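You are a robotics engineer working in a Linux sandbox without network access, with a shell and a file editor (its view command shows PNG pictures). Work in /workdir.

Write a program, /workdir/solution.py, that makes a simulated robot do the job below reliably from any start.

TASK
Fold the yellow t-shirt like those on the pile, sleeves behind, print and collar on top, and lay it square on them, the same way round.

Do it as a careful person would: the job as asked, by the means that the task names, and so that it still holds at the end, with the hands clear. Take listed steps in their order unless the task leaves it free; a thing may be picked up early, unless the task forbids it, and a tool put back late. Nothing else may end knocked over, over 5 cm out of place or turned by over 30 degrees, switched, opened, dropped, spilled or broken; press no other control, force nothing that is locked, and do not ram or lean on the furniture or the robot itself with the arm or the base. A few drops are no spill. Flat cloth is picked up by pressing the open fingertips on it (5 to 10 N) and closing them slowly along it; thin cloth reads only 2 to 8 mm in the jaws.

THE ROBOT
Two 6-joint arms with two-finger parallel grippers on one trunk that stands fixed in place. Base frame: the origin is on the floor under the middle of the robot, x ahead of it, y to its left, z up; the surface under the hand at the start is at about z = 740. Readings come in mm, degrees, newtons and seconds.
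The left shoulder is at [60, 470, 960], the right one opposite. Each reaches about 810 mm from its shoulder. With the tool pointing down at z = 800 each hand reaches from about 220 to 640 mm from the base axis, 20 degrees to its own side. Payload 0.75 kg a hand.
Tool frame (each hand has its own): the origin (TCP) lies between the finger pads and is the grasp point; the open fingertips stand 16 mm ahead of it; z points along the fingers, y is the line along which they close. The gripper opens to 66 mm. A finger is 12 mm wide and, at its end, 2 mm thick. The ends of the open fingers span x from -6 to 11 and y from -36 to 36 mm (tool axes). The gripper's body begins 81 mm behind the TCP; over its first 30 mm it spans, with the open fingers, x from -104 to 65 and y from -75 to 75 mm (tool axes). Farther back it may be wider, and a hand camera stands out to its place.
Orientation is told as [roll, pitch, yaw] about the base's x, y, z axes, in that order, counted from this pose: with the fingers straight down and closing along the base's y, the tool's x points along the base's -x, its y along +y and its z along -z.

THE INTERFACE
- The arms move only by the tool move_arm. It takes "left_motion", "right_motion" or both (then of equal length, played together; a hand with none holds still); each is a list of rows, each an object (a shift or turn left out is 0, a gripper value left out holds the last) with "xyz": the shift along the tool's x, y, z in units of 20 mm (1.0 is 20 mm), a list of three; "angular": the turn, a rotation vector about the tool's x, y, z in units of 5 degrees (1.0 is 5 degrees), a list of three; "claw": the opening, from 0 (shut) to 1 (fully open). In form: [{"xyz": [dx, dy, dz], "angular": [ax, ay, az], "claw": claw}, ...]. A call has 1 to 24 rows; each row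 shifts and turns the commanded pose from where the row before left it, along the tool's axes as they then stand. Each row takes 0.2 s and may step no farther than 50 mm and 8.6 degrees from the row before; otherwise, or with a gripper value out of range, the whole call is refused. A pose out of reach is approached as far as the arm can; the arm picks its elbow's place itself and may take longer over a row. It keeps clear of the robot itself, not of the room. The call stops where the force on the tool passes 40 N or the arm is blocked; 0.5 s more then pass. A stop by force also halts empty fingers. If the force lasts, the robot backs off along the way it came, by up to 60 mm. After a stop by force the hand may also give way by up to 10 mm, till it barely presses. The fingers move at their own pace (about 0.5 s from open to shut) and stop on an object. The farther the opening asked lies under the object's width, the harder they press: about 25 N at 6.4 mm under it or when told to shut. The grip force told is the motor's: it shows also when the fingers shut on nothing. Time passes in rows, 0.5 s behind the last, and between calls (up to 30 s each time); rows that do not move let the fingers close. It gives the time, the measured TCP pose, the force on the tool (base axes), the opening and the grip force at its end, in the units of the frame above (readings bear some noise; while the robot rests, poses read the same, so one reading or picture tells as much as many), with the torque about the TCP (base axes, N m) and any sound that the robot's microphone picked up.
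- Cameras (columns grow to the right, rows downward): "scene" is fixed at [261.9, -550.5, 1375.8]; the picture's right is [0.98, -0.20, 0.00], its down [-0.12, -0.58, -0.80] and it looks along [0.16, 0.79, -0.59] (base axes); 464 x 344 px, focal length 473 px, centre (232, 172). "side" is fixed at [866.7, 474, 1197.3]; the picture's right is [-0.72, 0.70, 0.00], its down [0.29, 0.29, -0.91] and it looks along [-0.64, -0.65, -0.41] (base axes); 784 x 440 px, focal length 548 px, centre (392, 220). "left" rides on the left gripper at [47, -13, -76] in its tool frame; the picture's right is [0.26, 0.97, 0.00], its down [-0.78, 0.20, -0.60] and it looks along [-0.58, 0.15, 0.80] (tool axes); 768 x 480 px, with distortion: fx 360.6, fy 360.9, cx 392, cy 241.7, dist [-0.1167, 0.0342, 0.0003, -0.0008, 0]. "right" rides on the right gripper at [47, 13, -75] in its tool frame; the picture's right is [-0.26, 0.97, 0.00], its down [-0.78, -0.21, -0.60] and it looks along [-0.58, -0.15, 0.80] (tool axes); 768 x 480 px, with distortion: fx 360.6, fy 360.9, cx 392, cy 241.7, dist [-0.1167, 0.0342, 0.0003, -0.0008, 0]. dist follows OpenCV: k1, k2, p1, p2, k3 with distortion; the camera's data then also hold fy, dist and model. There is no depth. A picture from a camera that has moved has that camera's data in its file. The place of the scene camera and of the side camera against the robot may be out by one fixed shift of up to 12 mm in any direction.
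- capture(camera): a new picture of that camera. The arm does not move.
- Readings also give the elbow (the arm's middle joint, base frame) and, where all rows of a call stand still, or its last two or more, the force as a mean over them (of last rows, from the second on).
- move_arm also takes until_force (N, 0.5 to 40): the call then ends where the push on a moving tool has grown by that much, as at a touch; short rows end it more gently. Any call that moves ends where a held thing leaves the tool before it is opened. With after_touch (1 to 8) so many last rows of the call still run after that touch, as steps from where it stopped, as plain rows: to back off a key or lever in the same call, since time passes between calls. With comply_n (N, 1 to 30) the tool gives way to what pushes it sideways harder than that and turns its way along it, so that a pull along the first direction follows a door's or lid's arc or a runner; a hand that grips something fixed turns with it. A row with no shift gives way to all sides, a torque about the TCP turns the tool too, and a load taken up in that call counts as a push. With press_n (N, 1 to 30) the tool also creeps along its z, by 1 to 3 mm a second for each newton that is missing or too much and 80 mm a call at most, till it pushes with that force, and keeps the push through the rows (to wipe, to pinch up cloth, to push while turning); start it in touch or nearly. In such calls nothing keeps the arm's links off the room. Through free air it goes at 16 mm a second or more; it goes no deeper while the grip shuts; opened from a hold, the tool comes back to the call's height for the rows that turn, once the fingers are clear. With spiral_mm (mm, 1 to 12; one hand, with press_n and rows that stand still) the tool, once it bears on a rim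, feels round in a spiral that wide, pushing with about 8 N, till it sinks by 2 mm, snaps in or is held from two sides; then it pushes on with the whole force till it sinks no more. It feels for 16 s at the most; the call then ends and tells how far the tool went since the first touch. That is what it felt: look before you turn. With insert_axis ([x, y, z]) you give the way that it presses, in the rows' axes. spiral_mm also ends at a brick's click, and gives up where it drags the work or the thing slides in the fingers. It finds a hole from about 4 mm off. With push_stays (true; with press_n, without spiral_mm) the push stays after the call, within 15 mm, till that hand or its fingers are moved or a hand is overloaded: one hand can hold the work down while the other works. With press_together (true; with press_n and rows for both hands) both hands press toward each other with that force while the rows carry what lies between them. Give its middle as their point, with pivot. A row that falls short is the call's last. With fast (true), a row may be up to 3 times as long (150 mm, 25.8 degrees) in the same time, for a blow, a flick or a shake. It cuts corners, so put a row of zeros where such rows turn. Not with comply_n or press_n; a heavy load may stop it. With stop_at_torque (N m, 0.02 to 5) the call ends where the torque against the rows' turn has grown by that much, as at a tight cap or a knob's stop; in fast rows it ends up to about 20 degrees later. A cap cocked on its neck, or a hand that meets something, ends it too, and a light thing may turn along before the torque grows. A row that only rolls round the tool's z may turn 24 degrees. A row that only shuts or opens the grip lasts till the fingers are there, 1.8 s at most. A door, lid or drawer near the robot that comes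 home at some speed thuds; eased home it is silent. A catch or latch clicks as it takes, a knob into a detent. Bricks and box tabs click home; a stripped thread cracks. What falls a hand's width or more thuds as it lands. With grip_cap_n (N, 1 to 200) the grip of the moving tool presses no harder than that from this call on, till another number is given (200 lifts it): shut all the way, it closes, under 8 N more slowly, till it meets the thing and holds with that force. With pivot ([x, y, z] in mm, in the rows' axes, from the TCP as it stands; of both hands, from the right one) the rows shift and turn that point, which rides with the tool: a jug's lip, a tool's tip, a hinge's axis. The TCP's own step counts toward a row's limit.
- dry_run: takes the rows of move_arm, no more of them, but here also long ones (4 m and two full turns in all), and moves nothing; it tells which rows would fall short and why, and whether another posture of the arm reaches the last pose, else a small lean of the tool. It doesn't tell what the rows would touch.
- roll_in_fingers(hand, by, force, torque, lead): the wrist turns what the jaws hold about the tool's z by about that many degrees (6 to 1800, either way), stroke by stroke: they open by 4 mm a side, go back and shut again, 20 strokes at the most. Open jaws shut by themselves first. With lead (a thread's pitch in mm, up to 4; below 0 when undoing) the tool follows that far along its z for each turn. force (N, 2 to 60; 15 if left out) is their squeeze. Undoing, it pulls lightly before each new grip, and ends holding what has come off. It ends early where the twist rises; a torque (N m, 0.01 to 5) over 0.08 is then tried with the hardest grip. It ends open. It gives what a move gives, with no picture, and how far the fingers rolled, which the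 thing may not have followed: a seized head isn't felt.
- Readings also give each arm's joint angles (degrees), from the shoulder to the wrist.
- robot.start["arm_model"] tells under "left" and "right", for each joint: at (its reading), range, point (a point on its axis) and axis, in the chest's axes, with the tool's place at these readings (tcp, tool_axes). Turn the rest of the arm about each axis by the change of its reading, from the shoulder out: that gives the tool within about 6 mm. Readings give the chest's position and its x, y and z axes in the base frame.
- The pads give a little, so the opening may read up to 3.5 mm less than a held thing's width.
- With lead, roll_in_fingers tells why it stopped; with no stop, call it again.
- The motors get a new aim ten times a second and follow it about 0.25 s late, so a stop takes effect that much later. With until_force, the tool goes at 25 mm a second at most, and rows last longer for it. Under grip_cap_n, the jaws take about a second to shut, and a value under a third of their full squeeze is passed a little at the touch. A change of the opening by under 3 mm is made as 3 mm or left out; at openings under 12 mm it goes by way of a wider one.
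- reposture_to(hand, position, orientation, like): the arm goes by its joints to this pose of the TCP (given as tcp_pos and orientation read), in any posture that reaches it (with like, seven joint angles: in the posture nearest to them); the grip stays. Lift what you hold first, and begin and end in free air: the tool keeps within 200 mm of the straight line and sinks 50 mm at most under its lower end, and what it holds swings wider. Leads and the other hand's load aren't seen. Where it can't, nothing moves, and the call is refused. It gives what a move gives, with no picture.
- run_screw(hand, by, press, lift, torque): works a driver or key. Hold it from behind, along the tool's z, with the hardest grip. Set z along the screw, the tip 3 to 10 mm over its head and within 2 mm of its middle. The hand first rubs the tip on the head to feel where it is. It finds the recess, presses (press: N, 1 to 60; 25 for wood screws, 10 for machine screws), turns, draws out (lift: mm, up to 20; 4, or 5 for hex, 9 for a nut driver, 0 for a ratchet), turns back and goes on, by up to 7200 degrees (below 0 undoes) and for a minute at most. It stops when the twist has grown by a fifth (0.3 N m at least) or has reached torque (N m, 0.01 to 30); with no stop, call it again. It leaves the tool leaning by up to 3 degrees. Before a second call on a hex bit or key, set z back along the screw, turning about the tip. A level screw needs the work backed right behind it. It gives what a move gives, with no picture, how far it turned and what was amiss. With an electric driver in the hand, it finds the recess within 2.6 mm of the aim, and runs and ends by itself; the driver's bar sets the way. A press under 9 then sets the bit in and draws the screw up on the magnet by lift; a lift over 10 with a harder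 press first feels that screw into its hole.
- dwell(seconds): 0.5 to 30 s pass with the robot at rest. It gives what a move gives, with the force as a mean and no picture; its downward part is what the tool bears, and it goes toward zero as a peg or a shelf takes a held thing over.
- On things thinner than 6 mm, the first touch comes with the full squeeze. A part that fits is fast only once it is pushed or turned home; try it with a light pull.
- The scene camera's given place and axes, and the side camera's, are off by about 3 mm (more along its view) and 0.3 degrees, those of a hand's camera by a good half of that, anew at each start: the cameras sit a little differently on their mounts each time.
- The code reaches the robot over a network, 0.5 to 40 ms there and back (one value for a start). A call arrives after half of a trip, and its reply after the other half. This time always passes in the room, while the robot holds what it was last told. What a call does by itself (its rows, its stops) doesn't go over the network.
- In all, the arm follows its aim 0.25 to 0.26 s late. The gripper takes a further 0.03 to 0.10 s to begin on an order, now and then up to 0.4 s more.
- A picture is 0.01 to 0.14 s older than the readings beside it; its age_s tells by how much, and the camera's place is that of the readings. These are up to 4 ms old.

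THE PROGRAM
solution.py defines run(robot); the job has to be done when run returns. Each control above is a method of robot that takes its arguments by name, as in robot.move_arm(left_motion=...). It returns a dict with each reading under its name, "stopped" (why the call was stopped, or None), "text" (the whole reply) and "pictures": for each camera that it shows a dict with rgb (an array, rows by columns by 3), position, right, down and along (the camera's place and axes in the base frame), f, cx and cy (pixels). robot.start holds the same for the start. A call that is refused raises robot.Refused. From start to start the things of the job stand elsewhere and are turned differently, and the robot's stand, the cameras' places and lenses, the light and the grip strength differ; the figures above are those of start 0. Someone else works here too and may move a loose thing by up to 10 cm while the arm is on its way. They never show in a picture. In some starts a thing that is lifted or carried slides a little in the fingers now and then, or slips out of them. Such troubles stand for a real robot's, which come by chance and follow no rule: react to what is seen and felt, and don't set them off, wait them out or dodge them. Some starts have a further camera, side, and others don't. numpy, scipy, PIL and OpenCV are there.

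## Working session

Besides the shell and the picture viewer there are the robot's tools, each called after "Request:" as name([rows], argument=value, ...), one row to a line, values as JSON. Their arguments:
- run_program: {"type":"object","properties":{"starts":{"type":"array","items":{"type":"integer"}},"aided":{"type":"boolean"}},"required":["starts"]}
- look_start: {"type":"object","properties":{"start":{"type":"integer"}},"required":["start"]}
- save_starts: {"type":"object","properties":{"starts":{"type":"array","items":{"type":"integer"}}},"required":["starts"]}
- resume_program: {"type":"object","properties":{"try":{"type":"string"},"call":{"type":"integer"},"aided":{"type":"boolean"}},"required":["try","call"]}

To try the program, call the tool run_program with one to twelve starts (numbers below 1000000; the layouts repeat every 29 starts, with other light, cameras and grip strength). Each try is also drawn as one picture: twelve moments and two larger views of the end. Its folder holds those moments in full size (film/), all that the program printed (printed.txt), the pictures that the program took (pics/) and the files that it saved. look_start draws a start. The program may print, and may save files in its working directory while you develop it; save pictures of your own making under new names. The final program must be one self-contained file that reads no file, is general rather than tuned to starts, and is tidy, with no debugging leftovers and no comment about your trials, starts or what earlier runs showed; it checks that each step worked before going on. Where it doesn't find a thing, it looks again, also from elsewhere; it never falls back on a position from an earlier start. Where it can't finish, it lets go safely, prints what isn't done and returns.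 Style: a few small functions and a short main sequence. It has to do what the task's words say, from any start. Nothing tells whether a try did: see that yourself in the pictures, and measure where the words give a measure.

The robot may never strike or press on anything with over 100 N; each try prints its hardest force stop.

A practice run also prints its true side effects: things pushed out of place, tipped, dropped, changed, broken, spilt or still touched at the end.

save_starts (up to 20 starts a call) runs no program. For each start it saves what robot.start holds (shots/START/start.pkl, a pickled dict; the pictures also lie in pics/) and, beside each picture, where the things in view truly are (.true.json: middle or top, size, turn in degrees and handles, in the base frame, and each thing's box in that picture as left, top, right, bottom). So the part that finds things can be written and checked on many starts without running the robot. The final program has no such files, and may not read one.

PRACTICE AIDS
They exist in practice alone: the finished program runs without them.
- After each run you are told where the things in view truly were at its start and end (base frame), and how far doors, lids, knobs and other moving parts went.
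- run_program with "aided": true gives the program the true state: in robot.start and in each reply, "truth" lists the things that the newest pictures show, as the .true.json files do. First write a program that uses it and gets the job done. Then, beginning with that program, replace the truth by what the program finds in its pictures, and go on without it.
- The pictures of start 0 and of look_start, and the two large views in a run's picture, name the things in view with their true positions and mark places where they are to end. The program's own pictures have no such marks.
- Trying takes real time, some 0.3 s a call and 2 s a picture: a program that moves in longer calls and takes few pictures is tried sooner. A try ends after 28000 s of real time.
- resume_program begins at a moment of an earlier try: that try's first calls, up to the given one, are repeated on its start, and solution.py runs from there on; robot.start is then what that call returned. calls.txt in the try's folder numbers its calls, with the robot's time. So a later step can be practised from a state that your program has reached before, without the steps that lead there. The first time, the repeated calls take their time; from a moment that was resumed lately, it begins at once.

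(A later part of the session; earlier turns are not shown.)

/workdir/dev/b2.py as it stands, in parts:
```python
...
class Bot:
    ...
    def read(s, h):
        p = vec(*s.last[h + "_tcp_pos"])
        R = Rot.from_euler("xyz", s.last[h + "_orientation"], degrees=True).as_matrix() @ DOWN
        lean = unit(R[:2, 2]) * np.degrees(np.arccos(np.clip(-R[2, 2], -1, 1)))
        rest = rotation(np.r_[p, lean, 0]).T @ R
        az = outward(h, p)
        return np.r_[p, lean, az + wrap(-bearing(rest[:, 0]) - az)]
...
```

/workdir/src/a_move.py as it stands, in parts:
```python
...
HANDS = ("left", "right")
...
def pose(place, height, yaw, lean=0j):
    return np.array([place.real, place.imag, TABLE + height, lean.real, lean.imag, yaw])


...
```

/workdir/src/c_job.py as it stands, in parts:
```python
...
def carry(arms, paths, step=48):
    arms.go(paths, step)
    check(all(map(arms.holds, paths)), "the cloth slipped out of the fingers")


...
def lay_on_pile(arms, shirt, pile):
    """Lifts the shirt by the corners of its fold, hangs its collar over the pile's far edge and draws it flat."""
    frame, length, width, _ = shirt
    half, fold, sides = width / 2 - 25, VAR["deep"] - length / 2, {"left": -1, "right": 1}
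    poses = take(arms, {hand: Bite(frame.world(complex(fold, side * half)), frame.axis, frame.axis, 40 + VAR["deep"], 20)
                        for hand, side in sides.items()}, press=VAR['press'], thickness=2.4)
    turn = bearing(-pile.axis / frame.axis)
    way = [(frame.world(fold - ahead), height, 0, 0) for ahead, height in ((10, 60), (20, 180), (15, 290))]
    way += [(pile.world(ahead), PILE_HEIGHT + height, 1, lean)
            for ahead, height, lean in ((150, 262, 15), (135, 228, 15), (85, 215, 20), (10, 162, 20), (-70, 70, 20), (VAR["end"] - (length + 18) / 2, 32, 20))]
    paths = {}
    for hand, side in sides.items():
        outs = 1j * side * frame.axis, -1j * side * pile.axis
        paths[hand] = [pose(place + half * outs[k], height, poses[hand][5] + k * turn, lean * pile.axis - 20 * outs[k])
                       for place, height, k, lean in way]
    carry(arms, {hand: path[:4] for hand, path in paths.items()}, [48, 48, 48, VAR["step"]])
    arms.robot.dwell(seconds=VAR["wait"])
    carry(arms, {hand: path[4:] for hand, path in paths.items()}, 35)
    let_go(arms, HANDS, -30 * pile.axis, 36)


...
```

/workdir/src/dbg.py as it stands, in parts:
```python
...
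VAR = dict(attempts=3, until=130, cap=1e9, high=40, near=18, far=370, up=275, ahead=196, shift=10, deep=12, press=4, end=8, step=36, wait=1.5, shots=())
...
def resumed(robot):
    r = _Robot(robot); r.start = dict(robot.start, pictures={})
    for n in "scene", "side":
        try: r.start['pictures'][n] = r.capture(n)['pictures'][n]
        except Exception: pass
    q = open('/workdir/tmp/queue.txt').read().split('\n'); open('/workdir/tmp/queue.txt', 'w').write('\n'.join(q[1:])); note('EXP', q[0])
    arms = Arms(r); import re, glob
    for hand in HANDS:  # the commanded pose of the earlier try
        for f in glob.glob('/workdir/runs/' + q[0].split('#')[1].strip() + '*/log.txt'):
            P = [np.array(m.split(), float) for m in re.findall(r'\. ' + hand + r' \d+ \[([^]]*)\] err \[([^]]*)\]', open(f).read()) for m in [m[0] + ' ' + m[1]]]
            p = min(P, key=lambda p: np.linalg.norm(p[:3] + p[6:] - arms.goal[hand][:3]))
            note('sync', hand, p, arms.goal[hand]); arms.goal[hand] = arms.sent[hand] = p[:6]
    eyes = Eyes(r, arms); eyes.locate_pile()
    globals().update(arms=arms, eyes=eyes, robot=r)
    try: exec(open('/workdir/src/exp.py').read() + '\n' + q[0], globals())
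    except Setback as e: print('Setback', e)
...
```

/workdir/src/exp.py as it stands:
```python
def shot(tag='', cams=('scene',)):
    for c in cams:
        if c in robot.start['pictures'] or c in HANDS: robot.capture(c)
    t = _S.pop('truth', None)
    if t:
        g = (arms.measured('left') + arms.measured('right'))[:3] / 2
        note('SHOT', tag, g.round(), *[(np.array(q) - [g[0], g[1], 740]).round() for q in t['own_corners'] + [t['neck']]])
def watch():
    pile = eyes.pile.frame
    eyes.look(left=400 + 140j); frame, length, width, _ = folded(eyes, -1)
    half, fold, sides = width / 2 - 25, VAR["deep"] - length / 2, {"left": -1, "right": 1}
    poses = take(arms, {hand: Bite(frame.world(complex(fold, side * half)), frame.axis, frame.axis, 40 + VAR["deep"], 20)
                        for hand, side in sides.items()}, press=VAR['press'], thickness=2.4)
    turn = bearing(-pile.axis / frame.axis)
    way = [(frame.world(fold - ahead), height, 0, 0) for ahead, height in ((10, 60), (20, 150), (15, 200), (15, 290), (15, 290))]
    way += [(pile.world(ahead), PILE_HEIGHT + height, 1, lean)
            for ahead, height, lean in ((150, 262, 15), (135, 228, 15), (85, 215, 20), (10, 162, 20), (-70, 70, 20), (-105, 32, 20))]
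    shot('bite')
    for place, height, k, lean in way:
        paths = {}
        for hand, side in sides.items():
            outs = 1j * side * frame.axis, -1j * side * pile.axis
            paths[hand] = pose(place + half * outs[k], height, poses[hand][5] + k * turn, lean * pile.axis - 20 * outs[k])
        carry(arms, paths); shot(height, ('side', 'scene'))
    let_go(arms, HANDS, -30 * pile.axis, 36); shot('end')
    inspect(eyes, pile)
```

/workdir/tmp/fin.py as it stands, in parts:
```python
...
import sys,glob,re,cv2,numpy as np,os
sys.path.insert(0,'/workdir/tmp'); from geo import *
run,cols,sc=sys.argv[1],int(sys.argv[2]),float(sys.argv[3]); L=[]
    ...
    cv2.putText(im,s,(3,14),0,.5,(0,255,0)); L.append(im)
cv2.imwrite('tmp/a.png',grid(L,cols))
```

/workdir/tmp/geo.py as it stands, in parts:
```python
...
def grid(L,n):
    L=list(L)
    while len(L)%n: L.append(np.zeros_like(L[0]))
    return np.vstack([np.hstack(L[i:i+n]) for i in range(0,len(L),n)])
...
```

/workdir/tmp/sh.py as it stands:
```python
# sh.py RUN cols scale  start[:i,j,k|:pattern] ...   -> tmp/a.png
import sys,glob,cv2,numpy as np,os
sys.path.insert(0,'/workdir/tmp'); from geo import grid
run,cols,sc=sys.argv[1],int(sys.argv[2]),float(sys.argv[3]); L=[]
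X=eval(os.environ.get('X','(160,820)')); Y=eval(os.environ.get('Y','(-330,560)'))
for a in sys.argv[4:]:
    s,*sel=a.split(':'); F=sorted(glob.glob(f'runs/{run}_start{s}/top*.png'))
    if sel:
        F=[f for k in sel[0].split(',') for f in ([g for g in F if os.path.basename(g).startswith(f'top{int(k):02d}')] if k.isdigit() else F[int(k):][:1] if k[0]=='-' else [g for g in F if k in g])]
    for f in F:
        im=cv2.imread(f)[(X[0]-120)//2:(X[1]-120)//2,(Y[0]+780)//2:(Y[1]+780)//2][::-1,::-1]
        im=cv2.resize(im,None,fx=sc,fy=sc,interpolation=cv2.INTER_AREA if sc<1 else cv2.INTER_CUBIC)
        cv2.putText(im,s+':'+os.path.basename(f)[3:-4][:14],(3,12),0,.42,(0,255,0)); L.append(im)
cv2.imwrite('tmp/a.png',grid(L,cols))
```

Request:
resume_program(try="048_start18", call=91, aided=true)

```text
start 18: the program ran to its end; ended at 187 s after 56 calls; force stops 0; side effects: tee pile was pushed out of place; picture: runs/049_start18/film.png
truly, at the start (base frame, mm): yellow t-shirt middle [478.0, 199.0, 777.0], its own corners (two of the hem, then the upper outer ends) [[461.0, 243.0, 741.0], [489.0, 202.0, 742.0], [435.0, 103.0, 741.0], [448.0, 169.0, 741.0]], the middle of its top edge [465.0, 169.0, 801.0], 16% lying open; folded yellow t-shirt middle [463.0, -450.0, 771.0], turned -117.0 degrees; folded yellow t-shirt middle [473.0, -446.0, 750.0], turned -120.0 degrees
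truly, at the end (base frame, mm): yellow t-shirt middle [465.0, -177.0, 794.0], its own corners (two of the hem, then the upper outer ends) [[595.0, -92.0, 780.0], [575.0, -250.0, 783.0], [532.0, -137.0, 809.0], [488.0, -212.0, 794.0]], the middle of its top edge [577.0, -168.0, 783.0], 28% lying open
```

```bash
cd /workdir; grep -h "SHOT\|bundle\|on pile\|CRASH\|!!" runs/049_start18/log.txt | cut -c1-200; ls runs/049_start18/pics | grep png | tr '\n' ' '; cat tmp/queue.txt
```

```text
159s #12 bundle (387+101j) -178.9 (237.6 214.6 15.5)
168s #17 SHOT bite [496. 100. 762.] [-224.   60.    2.] [-190.  -19.    7.] [-110.   83.   12.] [-90. -36.  16.] [-192.   20.    2.]
169s #20 SHOT 60 [496. 102. 784.] [-226.   50.    2.] [-188.  -27.    7.] [-113.   78.   13.] [-86. -40.  17.] [-192.   12.    2.]
170s #23 SHOT 150 [507. 105. 875.] [-173.   31.    2.] [-129.  -37.    6.] [-65.  71.  15.] [-38. -46.  33.] [-135.    0.    2.]
171s #26 SHOT 200 [505. 104. 924.] [-115.   28.    2.] [-72. -33.   4.] [-25.  72.  38.] [-12. -42.  69.] [-76.   3.   2.]
172s #29 SHOT 290 [ 507.  104. 1012.] [-13.  94.  24.] [ -3. -40.  51.] [  4.  73. 121.] [ 20. -29. 136.] [26. 11. 43.]
173s #32 SHOT 290 [ 507.  104. 1013.] [-32.  94.  25.] [-14. -43.  51.] [ -5.  72. 121.] [ 11. -29. 135.] [13.  9. 43.]
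175s #35 SHOT 303 [ 614. -170. 1032.] [32. 57. 57.] [-11. -61.  65.] [ 34.  48. 137.] [-10. -18. 167.] [12. 16. 85.]
176s #38 SHOT 269 [ 600. -174. 1003.] [ 7. 68. 24.] [-14. -61.  34.] [ 17.  54. 101.] [-15. -17. 136.] [-3. 18. 52.]
178s #41 SHOT 256 [ 548. -179.  982.] [60. 75.  3.] [ 35. -64.  25.] [34. 34. 69.] [ 22. -36. 109.] [50. -3. 20.]
179s #44 SHOT 203 [ 474. -184.  937.] [134.  81.   6.] [108. -59.  22.] [94. 40. 59.] [ 48. -32.  71.] [131.   5.  13.]
180s #47 SHOT 111 [ 394. -187.  845.] [206.  95.  31.] [192. -60.  31.] [150.  52.  65.] [106. -24.  51.] [198.  24.  38.]
182s #50 SHOT 73 [ 368. -187.  816.] [227.  94.  40.] [207. -63.  43.] [163.  50.  69.] [119. -25.  54.] [208.  19.  43.]
184s #53 SHOT end [ 328. -191.  895.] [267.  99.  40.] [247. -59.  43.] [204.  54.  69.] [160. -21.  54.] [249.  23.  43.]
186s #56 on pile (11+7j) -2.1 -123.3 136.4 -120.6 119.2
114_right.png 115_scene.png 116_side.png 118_left.png 119_right.png 121_right.png 124_right.png 126_left.png 127_scene.png 132_scene.png 134_side.png 135_scene.png 137_side.png 138_scene.png 140_side.png 141_scene.png 143_side.png 144_scene.png 146_side.png 147_scene.png 149_side.png 150_scene.png 152_side.png 153_scene.png 155_side.png 156_scene.png 158_side.png 159_scene.png 161_side.png 162_scene.png 164_side.png 165_scene.png 168_scene.png 170_right.png 171_scene.png 
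```

```bash
cd /workdir; cat > tmp/seq.py <<'E'
# seq.py dir cam x0 x1 y0 y1 scale cols [from to]
import sys,glob,cv2,numpy as np
sys.path.insert(0,'/workdir/tmp'); from geo import grid
d,cam=sys.argv[1:3]; x0,x1,y0,y1=map(int,sys.argv[3:7]); sc=float(sys.argv[7]); F=sorted(glob.glob(f'runs/{d}*/pics/*_{cam}.png'))
if len(sys.argv)>9: F=F[int(sys.argv[9]):int(sys.argv[10])]
L=[]
for f in F:
    im=cv2.resize(cv2.imread(f)[y0:y1,x0:x1],None,fx=sc,fy=sc,interpolation=cv2.INTER_CUBIC); cv2.putText(im,f.split('/')[-1][:3],(3,12),0,.45,(0,255,0)); L.append(im)
cv2.imwrite('tmp/a.png',grid(L,int(sys.argv[8])))
E
python3 tmp/seq.py 049 side 150 560 60 440 0.95 4 2 10; cp tmp/a.png tmp/b.png; python3 tmp/seq.py 049 scene 100 464 0 344 1.05 4 3 11
```

```text
(no output)
```

View /workdir/tmp/b.png

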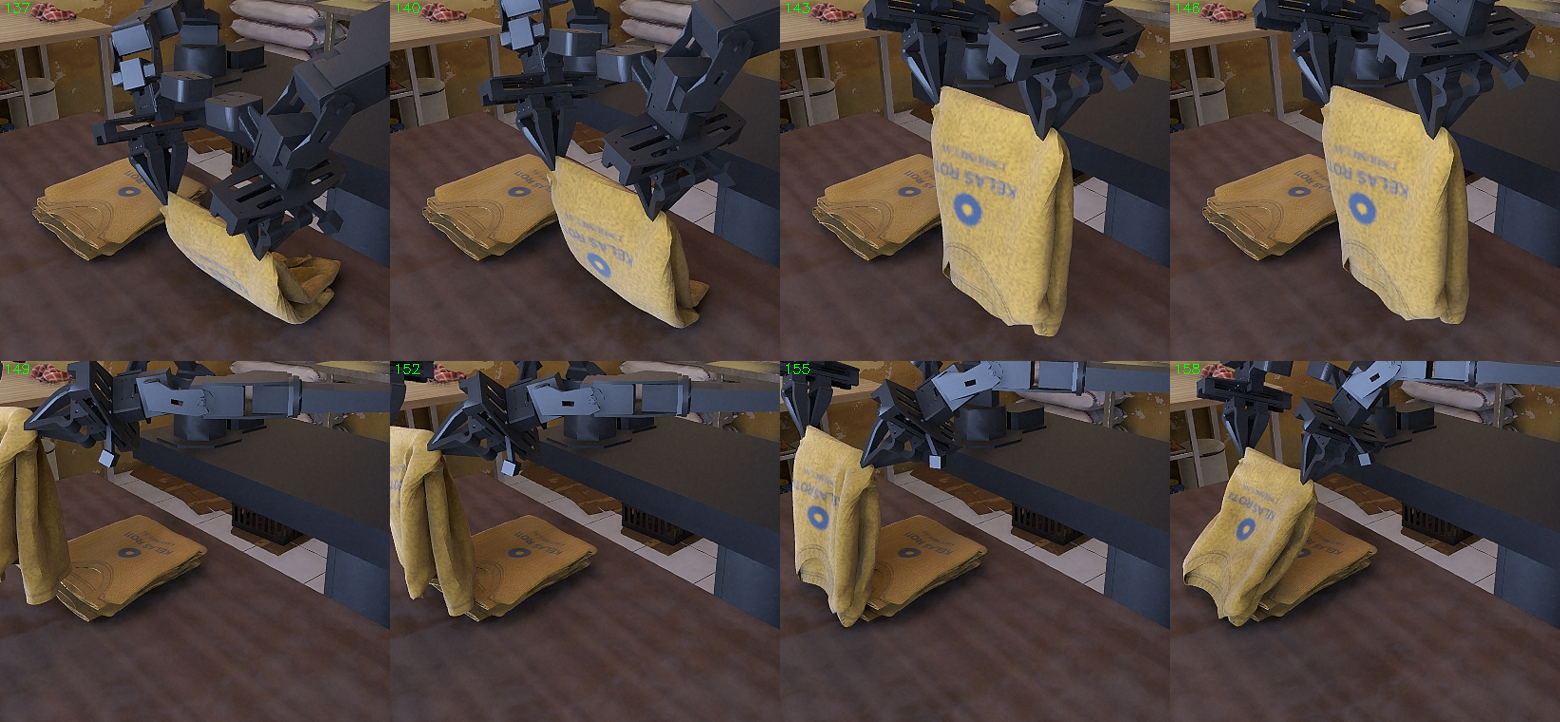

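View /workdir/tmp/a.png

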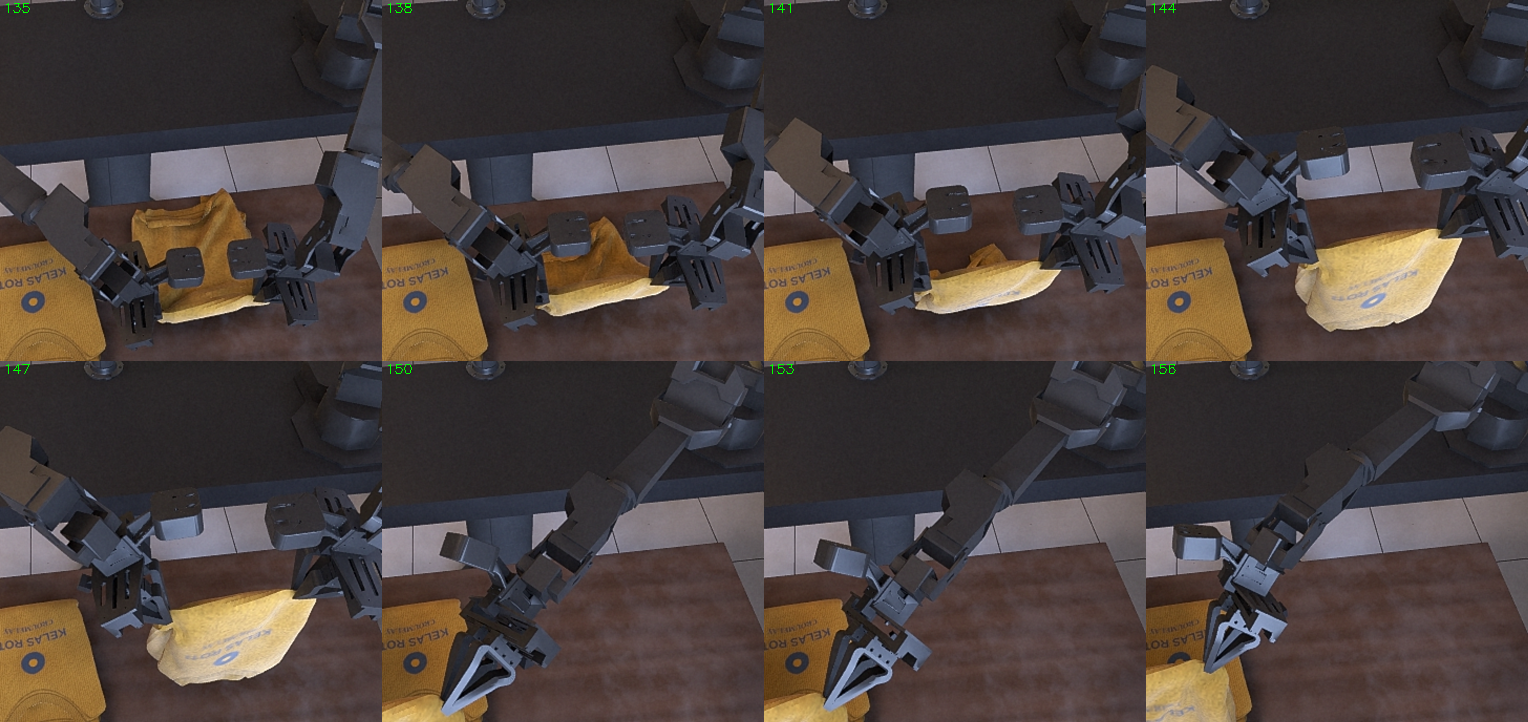

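```bash
cd /workdir; grep -h "clock\|END" runs/049_start18/log.txt; python3 - <<'E'
s=open('/workdir/src/exp.py').read()
s=s.replace("def watch():","def watch(half, tilt, squeeze=0):").replace("half, fold, sides = width / 2 - 25, ","fold, sides = ").replace('40 + VAR["deep"], 20)','40 + VAR["deep"], tilt)')
s=s.replace("((10, 60), (20, 150), (15, 200), (15, 290), (15, 290))","((10, 60), (20, 180), (15, 290))").replace("- 20 * outs[k])","- tilt * outs[k])")
s=s.replace("    for place, height, k, lean in way:\n        paths = {}\n","    for part in way[:3], way[3:4], way[4:]:\n      paths = {h: [] for h in HANDS}\n      for place, height, k, lean in part:\n")
s=s.replace("paths[hand] = pose(place + half * outs[k], height, poses[hand][5] + k * turn, lean * pile.axis - tilt * outs[k])","paths[hand].append(pose(place + half * outs[k], height, poses[hand][5] + k * turn, lean * pile.axis - tilt * outs[k]))")
s=s.replace("        carry(arms, paths); shot(height, ('side', 'scene'))","      carry(arms, paths, 40); shot(height, ('side', 'scene'))")
open('/workdir/src/exp.py','w').write(s)
E
sed -n '8,40p' src/exp.py; printf 'watch(55, 38) # 048_start18\nwatch(55, 38) # 048_start28\n' > tmp/queue.txt; sed -n '88,95p' runs/048_start28/calls.txt
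```

```text
0s #0 clock 21:50:26
186s #56 END 21:53:53
def watch(half, tilt, squeeze=0):
    pile = eyes.pile.frame
    eyes.look(left=400 + 140j); frame, length, width, _ = folded(eyes, -1)
    fold, sides = VAR["deep"] - length / 2, {"left": -1, "right": 1}
    poses = take(arms, {hand: Bite(frame.world(complex(fold, side * half)), frame.axis, frame.axis, 40 + VAR["deep"], tilt)
                        for hand, side in sides.items()}, press=VAR['press'], thickness=2.4)
    turn = bearing(-pile.axis / frame.axis)
    way = [(frame.world(fold - ahead), height, 0, 0) for ahead, height in ((10, 60), (20, 180), (15, 290))]
    way += [(pile.world(ahead), PILE_HEIGHT + height, 1, lean)
            for ahead, height, lean in ((150, 262, 15), (135, 228, 15), (85, 215, 20), (10, 162, 20), (-70, 70, 20), (-105, 32, 20))]
    shot('bite')
    for part in way[:3], way[3:4], way[4:]:
      paths = {h: [] for h in HANDS}
      for place, height, k, lean in part:
        for hand, side in sides.items():
            outs = 1j * side * frame.axis, -1j * side * pile.axis
            paths[hand].append(pose(place + half * outs[k], height, poses[hand][5] + k * turn, lean * pile.axis - tilt * outs[k]))
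      carry(arms, paths, 40); shot(height, ('side', 'scene'))
    let_go(arms, HANDS, -30 * pile.axis, 36); shot('end')
    inspect(eyes, pile)
88 147.0 s move_arm
89 148.3 s move_arm
90 150.3 s move_arm
91 150.3 s capture
92 152.8 s move_arm
93 152.9 s capture
94 154.2 s capture
95 156.8 s move_arm
```

Request:
resume_program(try="048_start18", call=91, aided=true)

```text
start 18: the program ran to its end; ended at 178 s after 30 calls; force stops 0; side effects: tee pile was pushed out of place; picture: runs/050_start18/film.png
truly, at the start (base frame, mm): yellow t-shirt middle [478.0, 199.0, 777.0], its own corners (two of the hem, then the upper outer ends) [[461.0, 243.0, 741.0], [489.0, 202.0, 742.0], [435.0, 103.0, 741.0], [448.0, 169.0, 741.0]], the middle of its top edge [465.0, 169.0, 801.0], 16% lying open; folded yellow t-shirt middle [463.0, -450.0, 771.0], turned -117.0 degrees; folded yellow t-shirt middle [473.0, -446.0, 750.0], turned -120.0 degrees
truly, at the end (base frame, mm): yellow t-shirt middle [459.0, -181.0, 794.0], its own corners (two of the hem, then the upper outer ends) [[587.0, -97.0, 790.0], [568.0, -261.0, 781.0], [521.0, -131.0, 810.0], [489.0, -220.0, 787.0]], the middle of its top edge [576.0, -169.0, 785.0], 28% lying open
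```

Request:
resume_program(try="048_start28", call=91, aided=true)

```text
start 28: the program ran to its end; ended at 180 s after 30 calls; force stops 0; side effects: tee pile was pushed out of place; picture: runs/051_start28/film.png
truly, at the start (base frame, mm): yellow t-shirt middle [499.0, 162.0, 777.0], its own corners (two of the hem, then the upper outer ends) [[464.0, 193.0, 741.0], [508.0, 168.0, 742.0], [503.0, 56.0, 741.0], [485.0, 121.0, 741.0]], the middle of its top edge [500.0, 128.0, 801.0], 16% lying open; folded yellow t-shirt middle [549.0, -396.0, 771.0], turned -65.0 degrees; folded yellow t-shirt middle [556.0, -388.0, 750.0], turned -68.0 degrees
truly, at the end (base frame, mm): yellow t-shirt middle [430.0, -195.0, 796.0], its own corners (two of the hem, then the upper outer ends) [[540.0, -142.0, 788.0], [549.0, -269.0, 784.0], [472.0, -116.0, 800.0], [458.0, -232.0, 802.0]], the middle of its top edge [551.0, -165.0, 786.0], 26% lying open
```

```bash
cd /workdir; grep -h "SHOT\|bundle\|on pile\|CRASH\|!!\|clock\|END\|EXP\|Setb" runs/05[01]_start*/log.txt runs/05[01]_start*/printed.txt | cut -c1-200; python3 tmp/fin.py - 3 1.3 049 050 051
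```

```text
0s #0 clock 22:08:56
0s #2 EXP watch(55, 38) # 048_start18
156s #10 bundle (387+100j) -178.8 (238.5 215.5 14.2)
164s #15 SHOT bite [499. 101. 766.] [-222.   59.    2.] [-190.  -21.    7.] [-111.   80.   12.] [-90. -37.  17.] [-193.   18.    2.]
166s #18 SHOT 290 [ 510.  104. 1013.] [-33. 106.  38.] [-17. -48.  47.] [  1.  81. 123.] [ 11. -31. 140.] [20. 22. 40.]
169s #21 SHOT 303 [ 606. -161. 1034.] [18. 47. 53.] [ 24. -79.  66.] [ 41.  34. 128.] [  3. -30. 173.] [46.  6. 84.]
172s #24 SHOT 73 [ 369. -191.  818.] [217.  94.  51.] [199. -70.  41.] [150.  60.  70.] [119. -29.  48.] [207.  22.  46.]
174s #27 SHOT end [ 331. -192.  898.] [256.  95.  50.] [237. -69.  41.] [190.  61.  70.] [158. -28.  47.] [245.  23.  45.]
177s #30 on pile (9+2j) -13.3 -126.8 129.5 -125.9 112.3
177s #30 END 22:11:20
0s #0 clock 22:20:35
0s #2 EXP watch(55, 38) # 048_start28
157s #10 bundle (379+89j) -178.0 (248.0 217.7 12.0)
165s #15 SHOT bite [497.  92. 771.] [-216.   30.    2.] [-165.  -44.   12.] [-89.  87.  13.] [-86. -45.  15.] [-187.   21.    1.]
168s #18 SHOT 290 [ 506.   94. 1011.] [-32.  54.  39.] [-10. -62.  49.] [ -8.  90. 132.] [ 13. -26. 135.] [ 7. 24. 35.]
170s #21 SHOT 303 [ 598. -155. 1034.] [ 7. 11. 77.] [ 15. -64.  64.] [ 22.  57. 150.] [ -7. -27. 172.] [10.  1. 81.]
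174s #24 SHOT 73 [ 356. -219.  821.] [183.  76.  48.] [192. -50.  45.] [116. 102.  60.] [101. -13.  62.] [194.  52.  46.]
177s #27 SHOT end [ 320. -225.  894.] [220.  83.  48.] [229. -44.  44.] [152. 109.  60.] [138.  -7.  62.] [231.  60.  46.]
179s #30 on pile (-9+9j) -2.7 -141.8 114.1 -118.3 107.7
179s #30 END 22:23:03
```

View /workdir/tmp/a.png

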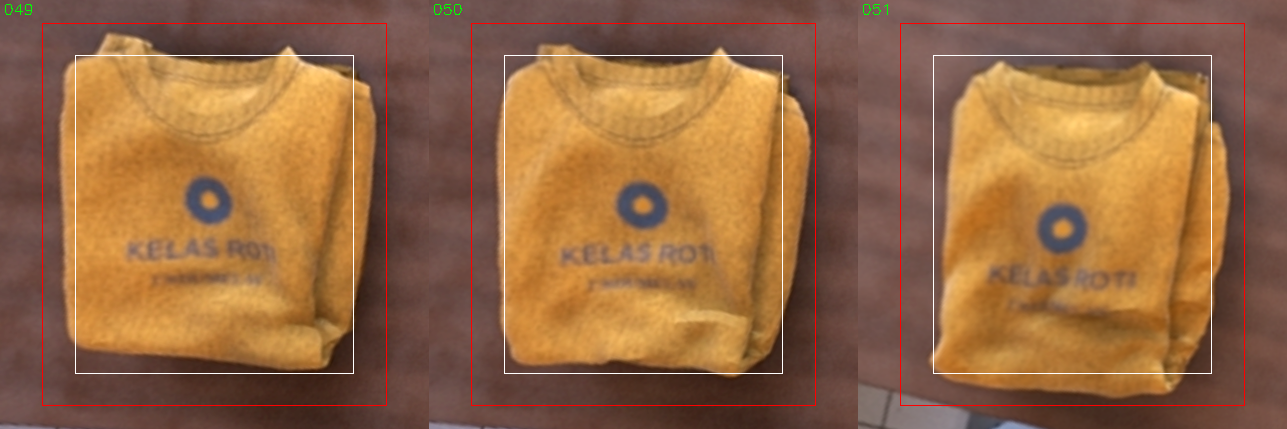

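```bash
cd /workdir; python3 - <<'E'
import cv2,glob,numpy as np,sys
sys.path.insert(0,'tmp'); from geo import grid
L=[]
for d in '050','051':
    for c in 'side','scene':
        for f in sorted(glob.glob(f'runs/{d}*/pics/*_{c}.png'))[(1 if c=='side' else 3):][:2]:
            im=cv2.imread(f); h=cv2.cvtColor(im,cv2.COLOR_BGR2HSV); m=(h[...,1]>110)&(h[...,2]>150)&(h[...,0]>14)&(h[...,0]<35)
            y,x=np.median(np.argwhere(m),0).astype(int); im=cv2.copyMakeBorder(im,170,170,170,170,0)[y:y+300,x+20:x+320]
            L.append(cv2.resize(im,None,fx=1.5,fy=1.5,interpolation=cv2.INTER_CUBIC))
cv2.imwrite('tmp/a.png',grid(L,4))
E
```

```text
(no output)
```

View /workdir/tmp/a.png

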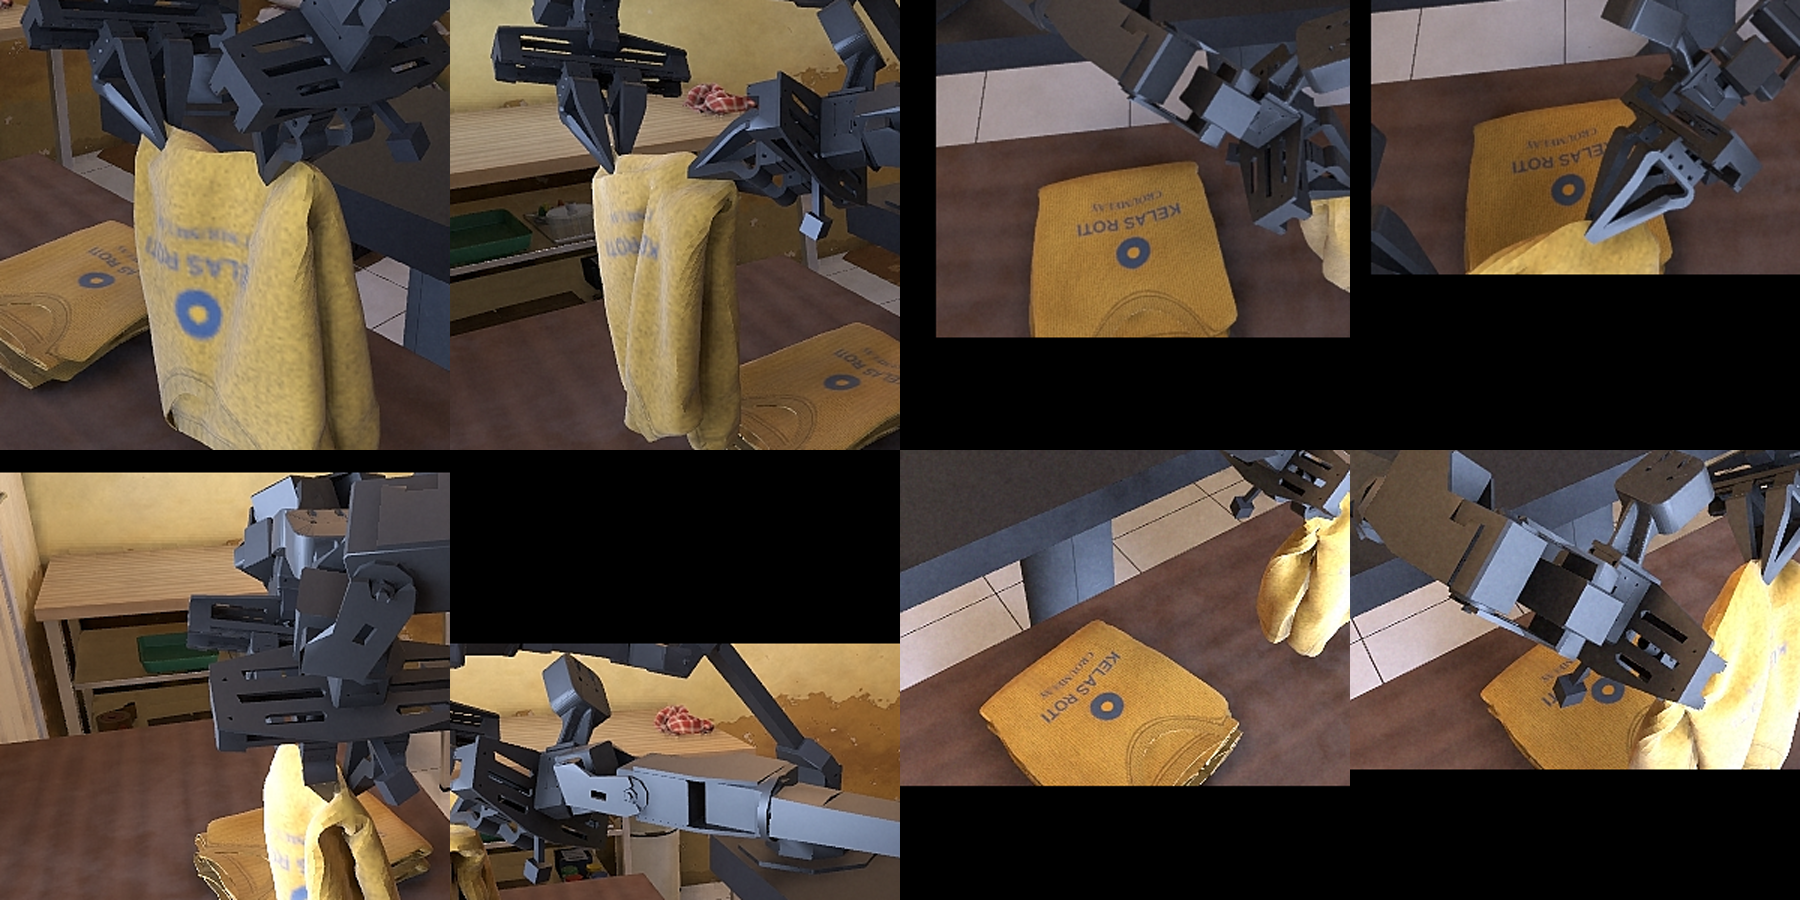

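```bash
cd /workdir; grep -v "truth\|fix" runs/048_start0/log.txt | cut -c1-130 | sed -n '3,34p'; for s in 10 11 12; do echo == $s; grep -B5 -m1 SETBACK runs/048_start$s/log.txt | cut -c1-130; done; Y='(-700,560)' python3 tmp/sh.py 048 3 0.95 0:1,2,3,4,5,6
```

```text
2s #1   . left 8 [ 530.  445. 1270.   36.   -2. -163.] err [-1.  5. -6.] F [-8.  1. -9.] w 66.0
2s #1   . right 8 [ 550. -635. 1270.   41.  -14.  141.] err [-2. -4. -8.] F [-9.  3. -9.] w 66.0
6s #4   . left 1 [ 530.  445. 1270.   36.   -2. -163.] err [-1.  4. -4.] F [ -9.  -0. -10.] w 66.0
6s #4   . right 1 [ 560. -690. 1270.   44.  -20.  136.] err [-2. -3. -7.] F [-5.  2. -4.] w 66.0
6s #5 clear True (567-477j) 24.9 (232.3 209.6 2.0)
9s #6   . left 6 [ 540.  450. 1270.   36.   -2. -162.] err [-1.  2. -4.] F [-8.  0. -8.] w 66.0
9s #6   . right 6 [ 520. -215. 1270.   39.   22.  189.] err [-2. -1.  0.] F [-9. -5. -9.] w 66.0
9s #9 STEP lay_out
9s #9 STEP spread
14s #10   . left 7 [ 469.  117.  846.    0.    0. -115.] err [-3. -0.  2.] F [-9.  7. -1.] w 52.0
15s #11   . left 2 [ 469.  117.  784.    0.    0. -115.] err [ 1. -4.  6.] F [ 2. -2.  2.] w 52.0
16s #12   . left 3 [ 468.  121.  746.    0.    0. -115.] err [ 3. -9. 11.] F [ 0. -1.  7.] w 51.9
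17s #13   . left 1 [ 468.  121.  746.    0.    0. -115.] err [ 5. -9. 12.] F [ 4. -3.  8.] w 5.3
18s #14   . right 1 [ 520. -215. 1270.   39.   22.  189.] err [-1. -0.  1.] F [2. 2. 2.] w 66.0
22s #15   . left 19 [ 380.  -20. 1370.   43.  -66.  -57.] err [  5.  -4. -16.] F [-1.  2. -5.] w 4.8
22s #15 SETBACK spread the cloth slipped out of the fingers
22s #15 SETBACK lay_out the cloth slipped out of the fingers
22s #15 STEP put_down
23s #16   . right 1 [ 520. -215. 1270.   39.   22.  189.] err [-2. -2.  1.] F [-9. -5. -9.] w 50.0
25s #17   . right 4 [ 520. -215. 1365.   58.   32.  189.] err [  4.   2. -10.] F [ 1.  1. -2.] w 50.0
26s #18   . right 2 [ 520. -215. 1270.   39.   22.  189.] err [-2. -3.  6.] F [-1.  0.  2.] w 66.0
27s #19   . left 1 [ 380.  -20. 1370.   43.  -66.  -57.] err [ 4. -3. -8.] F [-0.  3. -4.] w 50.2
28s #20   . left 5 [ 380.  -20. 1465.   59.  -90.  -57.] err [-1.  2.  1.] F [0. 1. 0.] w 50.2
30s #21   . left 8 [ 540.  450. 1270.   36.   -2. -162.] err [-1.  2.  1.] F [-3. -0. -2.] w 66.0
32s #22   . left 6 [ 530.  445. 1270.   36.   -2. -163.] err [ 4.  5. -7.] F [11.  0. 11.] w 66.0
32s #22   . right 6 [ 560. -690. 1270.   44.  -20.  136.] err [-2. -6. -9.] F [-8.  3. -7.] w 66.0
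32s #23 clear True (567-477j) 24.9 (232.6 209.6 2.6)
35s #24   . left 6 [ 540.  450. 1270.   36.   -2. -162.] err [-1.  2. -3.] F [-10.   0. -12.] w 66.0
35s #24   . right 6 [ 520. -215. 1270.   39.   22.  189.] err [-3. -3.  3.] F [-8. -4. -7.] w 66.0
35s #27 STEP lay_out
35s #27 STEP spread
40s #28   . left 8 [279.  24. 846.   0.   0. -27.] err [-2.  2.  2.] F [-4.  7.  0.] w 52.0
== 10
37s #22   . right 1 [396.  58. 750.   0.  13.  90.] err [3. 3. 5.] F [-2. -3.  4.] w 4.9
41s #23   . left 20 [ 660.  355. 1085.   29.   -2.  -90.] err [-4. -5. -4.] F [-13.   2.  -7.] w 3.9
41s #23   . right 20 [ 660. -131. 1085.   46.   19.   90.] err [-2.  1.  3.] F [-2. -0.  0.] w 4.9
44s #24   . left 12 [308. 355. 764.  16.   1. -90.] err [ 5. -4.  4.] F [ 1. -0.  2.] w 3.9
44s #24   . right 12 [ 308. -131.  764.   22.    0.   90.] err [5. 4. 8.] F [0. 2. 2.] w 4.9
44s #24 SETBACK spread the cloth slipped out of the fingers
== 11
52s #31   . left 2 [ 565.  177.  784.    0.    0. -132.] err [ 4. -3.  5.] F [ 2. -2.  2.] w 40.0
53s #32   . left 3 [ 561.  180.  748.    0.    0. -132.] err [ 5. -4. 12.] F [ 2. -1. 10.] w 40.4
59s #33   . left 1 [ 561.  180.  748.    0.    0. -132.] err [ 5. -6. 11.] F [ 2. -0.  9.] w 4.4
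63s #34   . left 19 [ 780.  280. 1185.   84.  -21.  -90.] err [-0. -2. -7.] F [-13.   3.  -4.] w 3.9
63s #34   . right 19 [ 690. -130. 1185.   67.   32.   90.] err [-1.  1. -7.] F [-12.  -6.  -5.] w 3.1
63s #34 SETBACK lay_out the cloth slipped out of the fingers
== 12
112s #67   . left 3 [449. -59. 751.  -5. -44. -96.] err [-1. -6. 10.] F [ 2. -1.  2.] w 44.0
112s #67   . right 3 [299. -58. 750.   3.  30.  84.] err [ 4. -1.  9.] F [-4. -4. 10.] w 44.2
114s #68   . left 1 [449. -59. 751.  -5. -44. -96.] err [-0. -4.  6.] F [ 3. -3.  2.] w 1.4
114s #68   . right 1 [299. -58. 750.   3.  30.  84.] err [7. 1. 9.] F [-1. -2.  8.] w 3.4
116s #69 !! stopped in row 4 (left hand): the held thing left the tool; the commanded pose is now the measured one []
116s #69 SETBACK fold_hem stopped in row 4 (left hand): the held thing left the tool; the commanded pose is now the measured one
```

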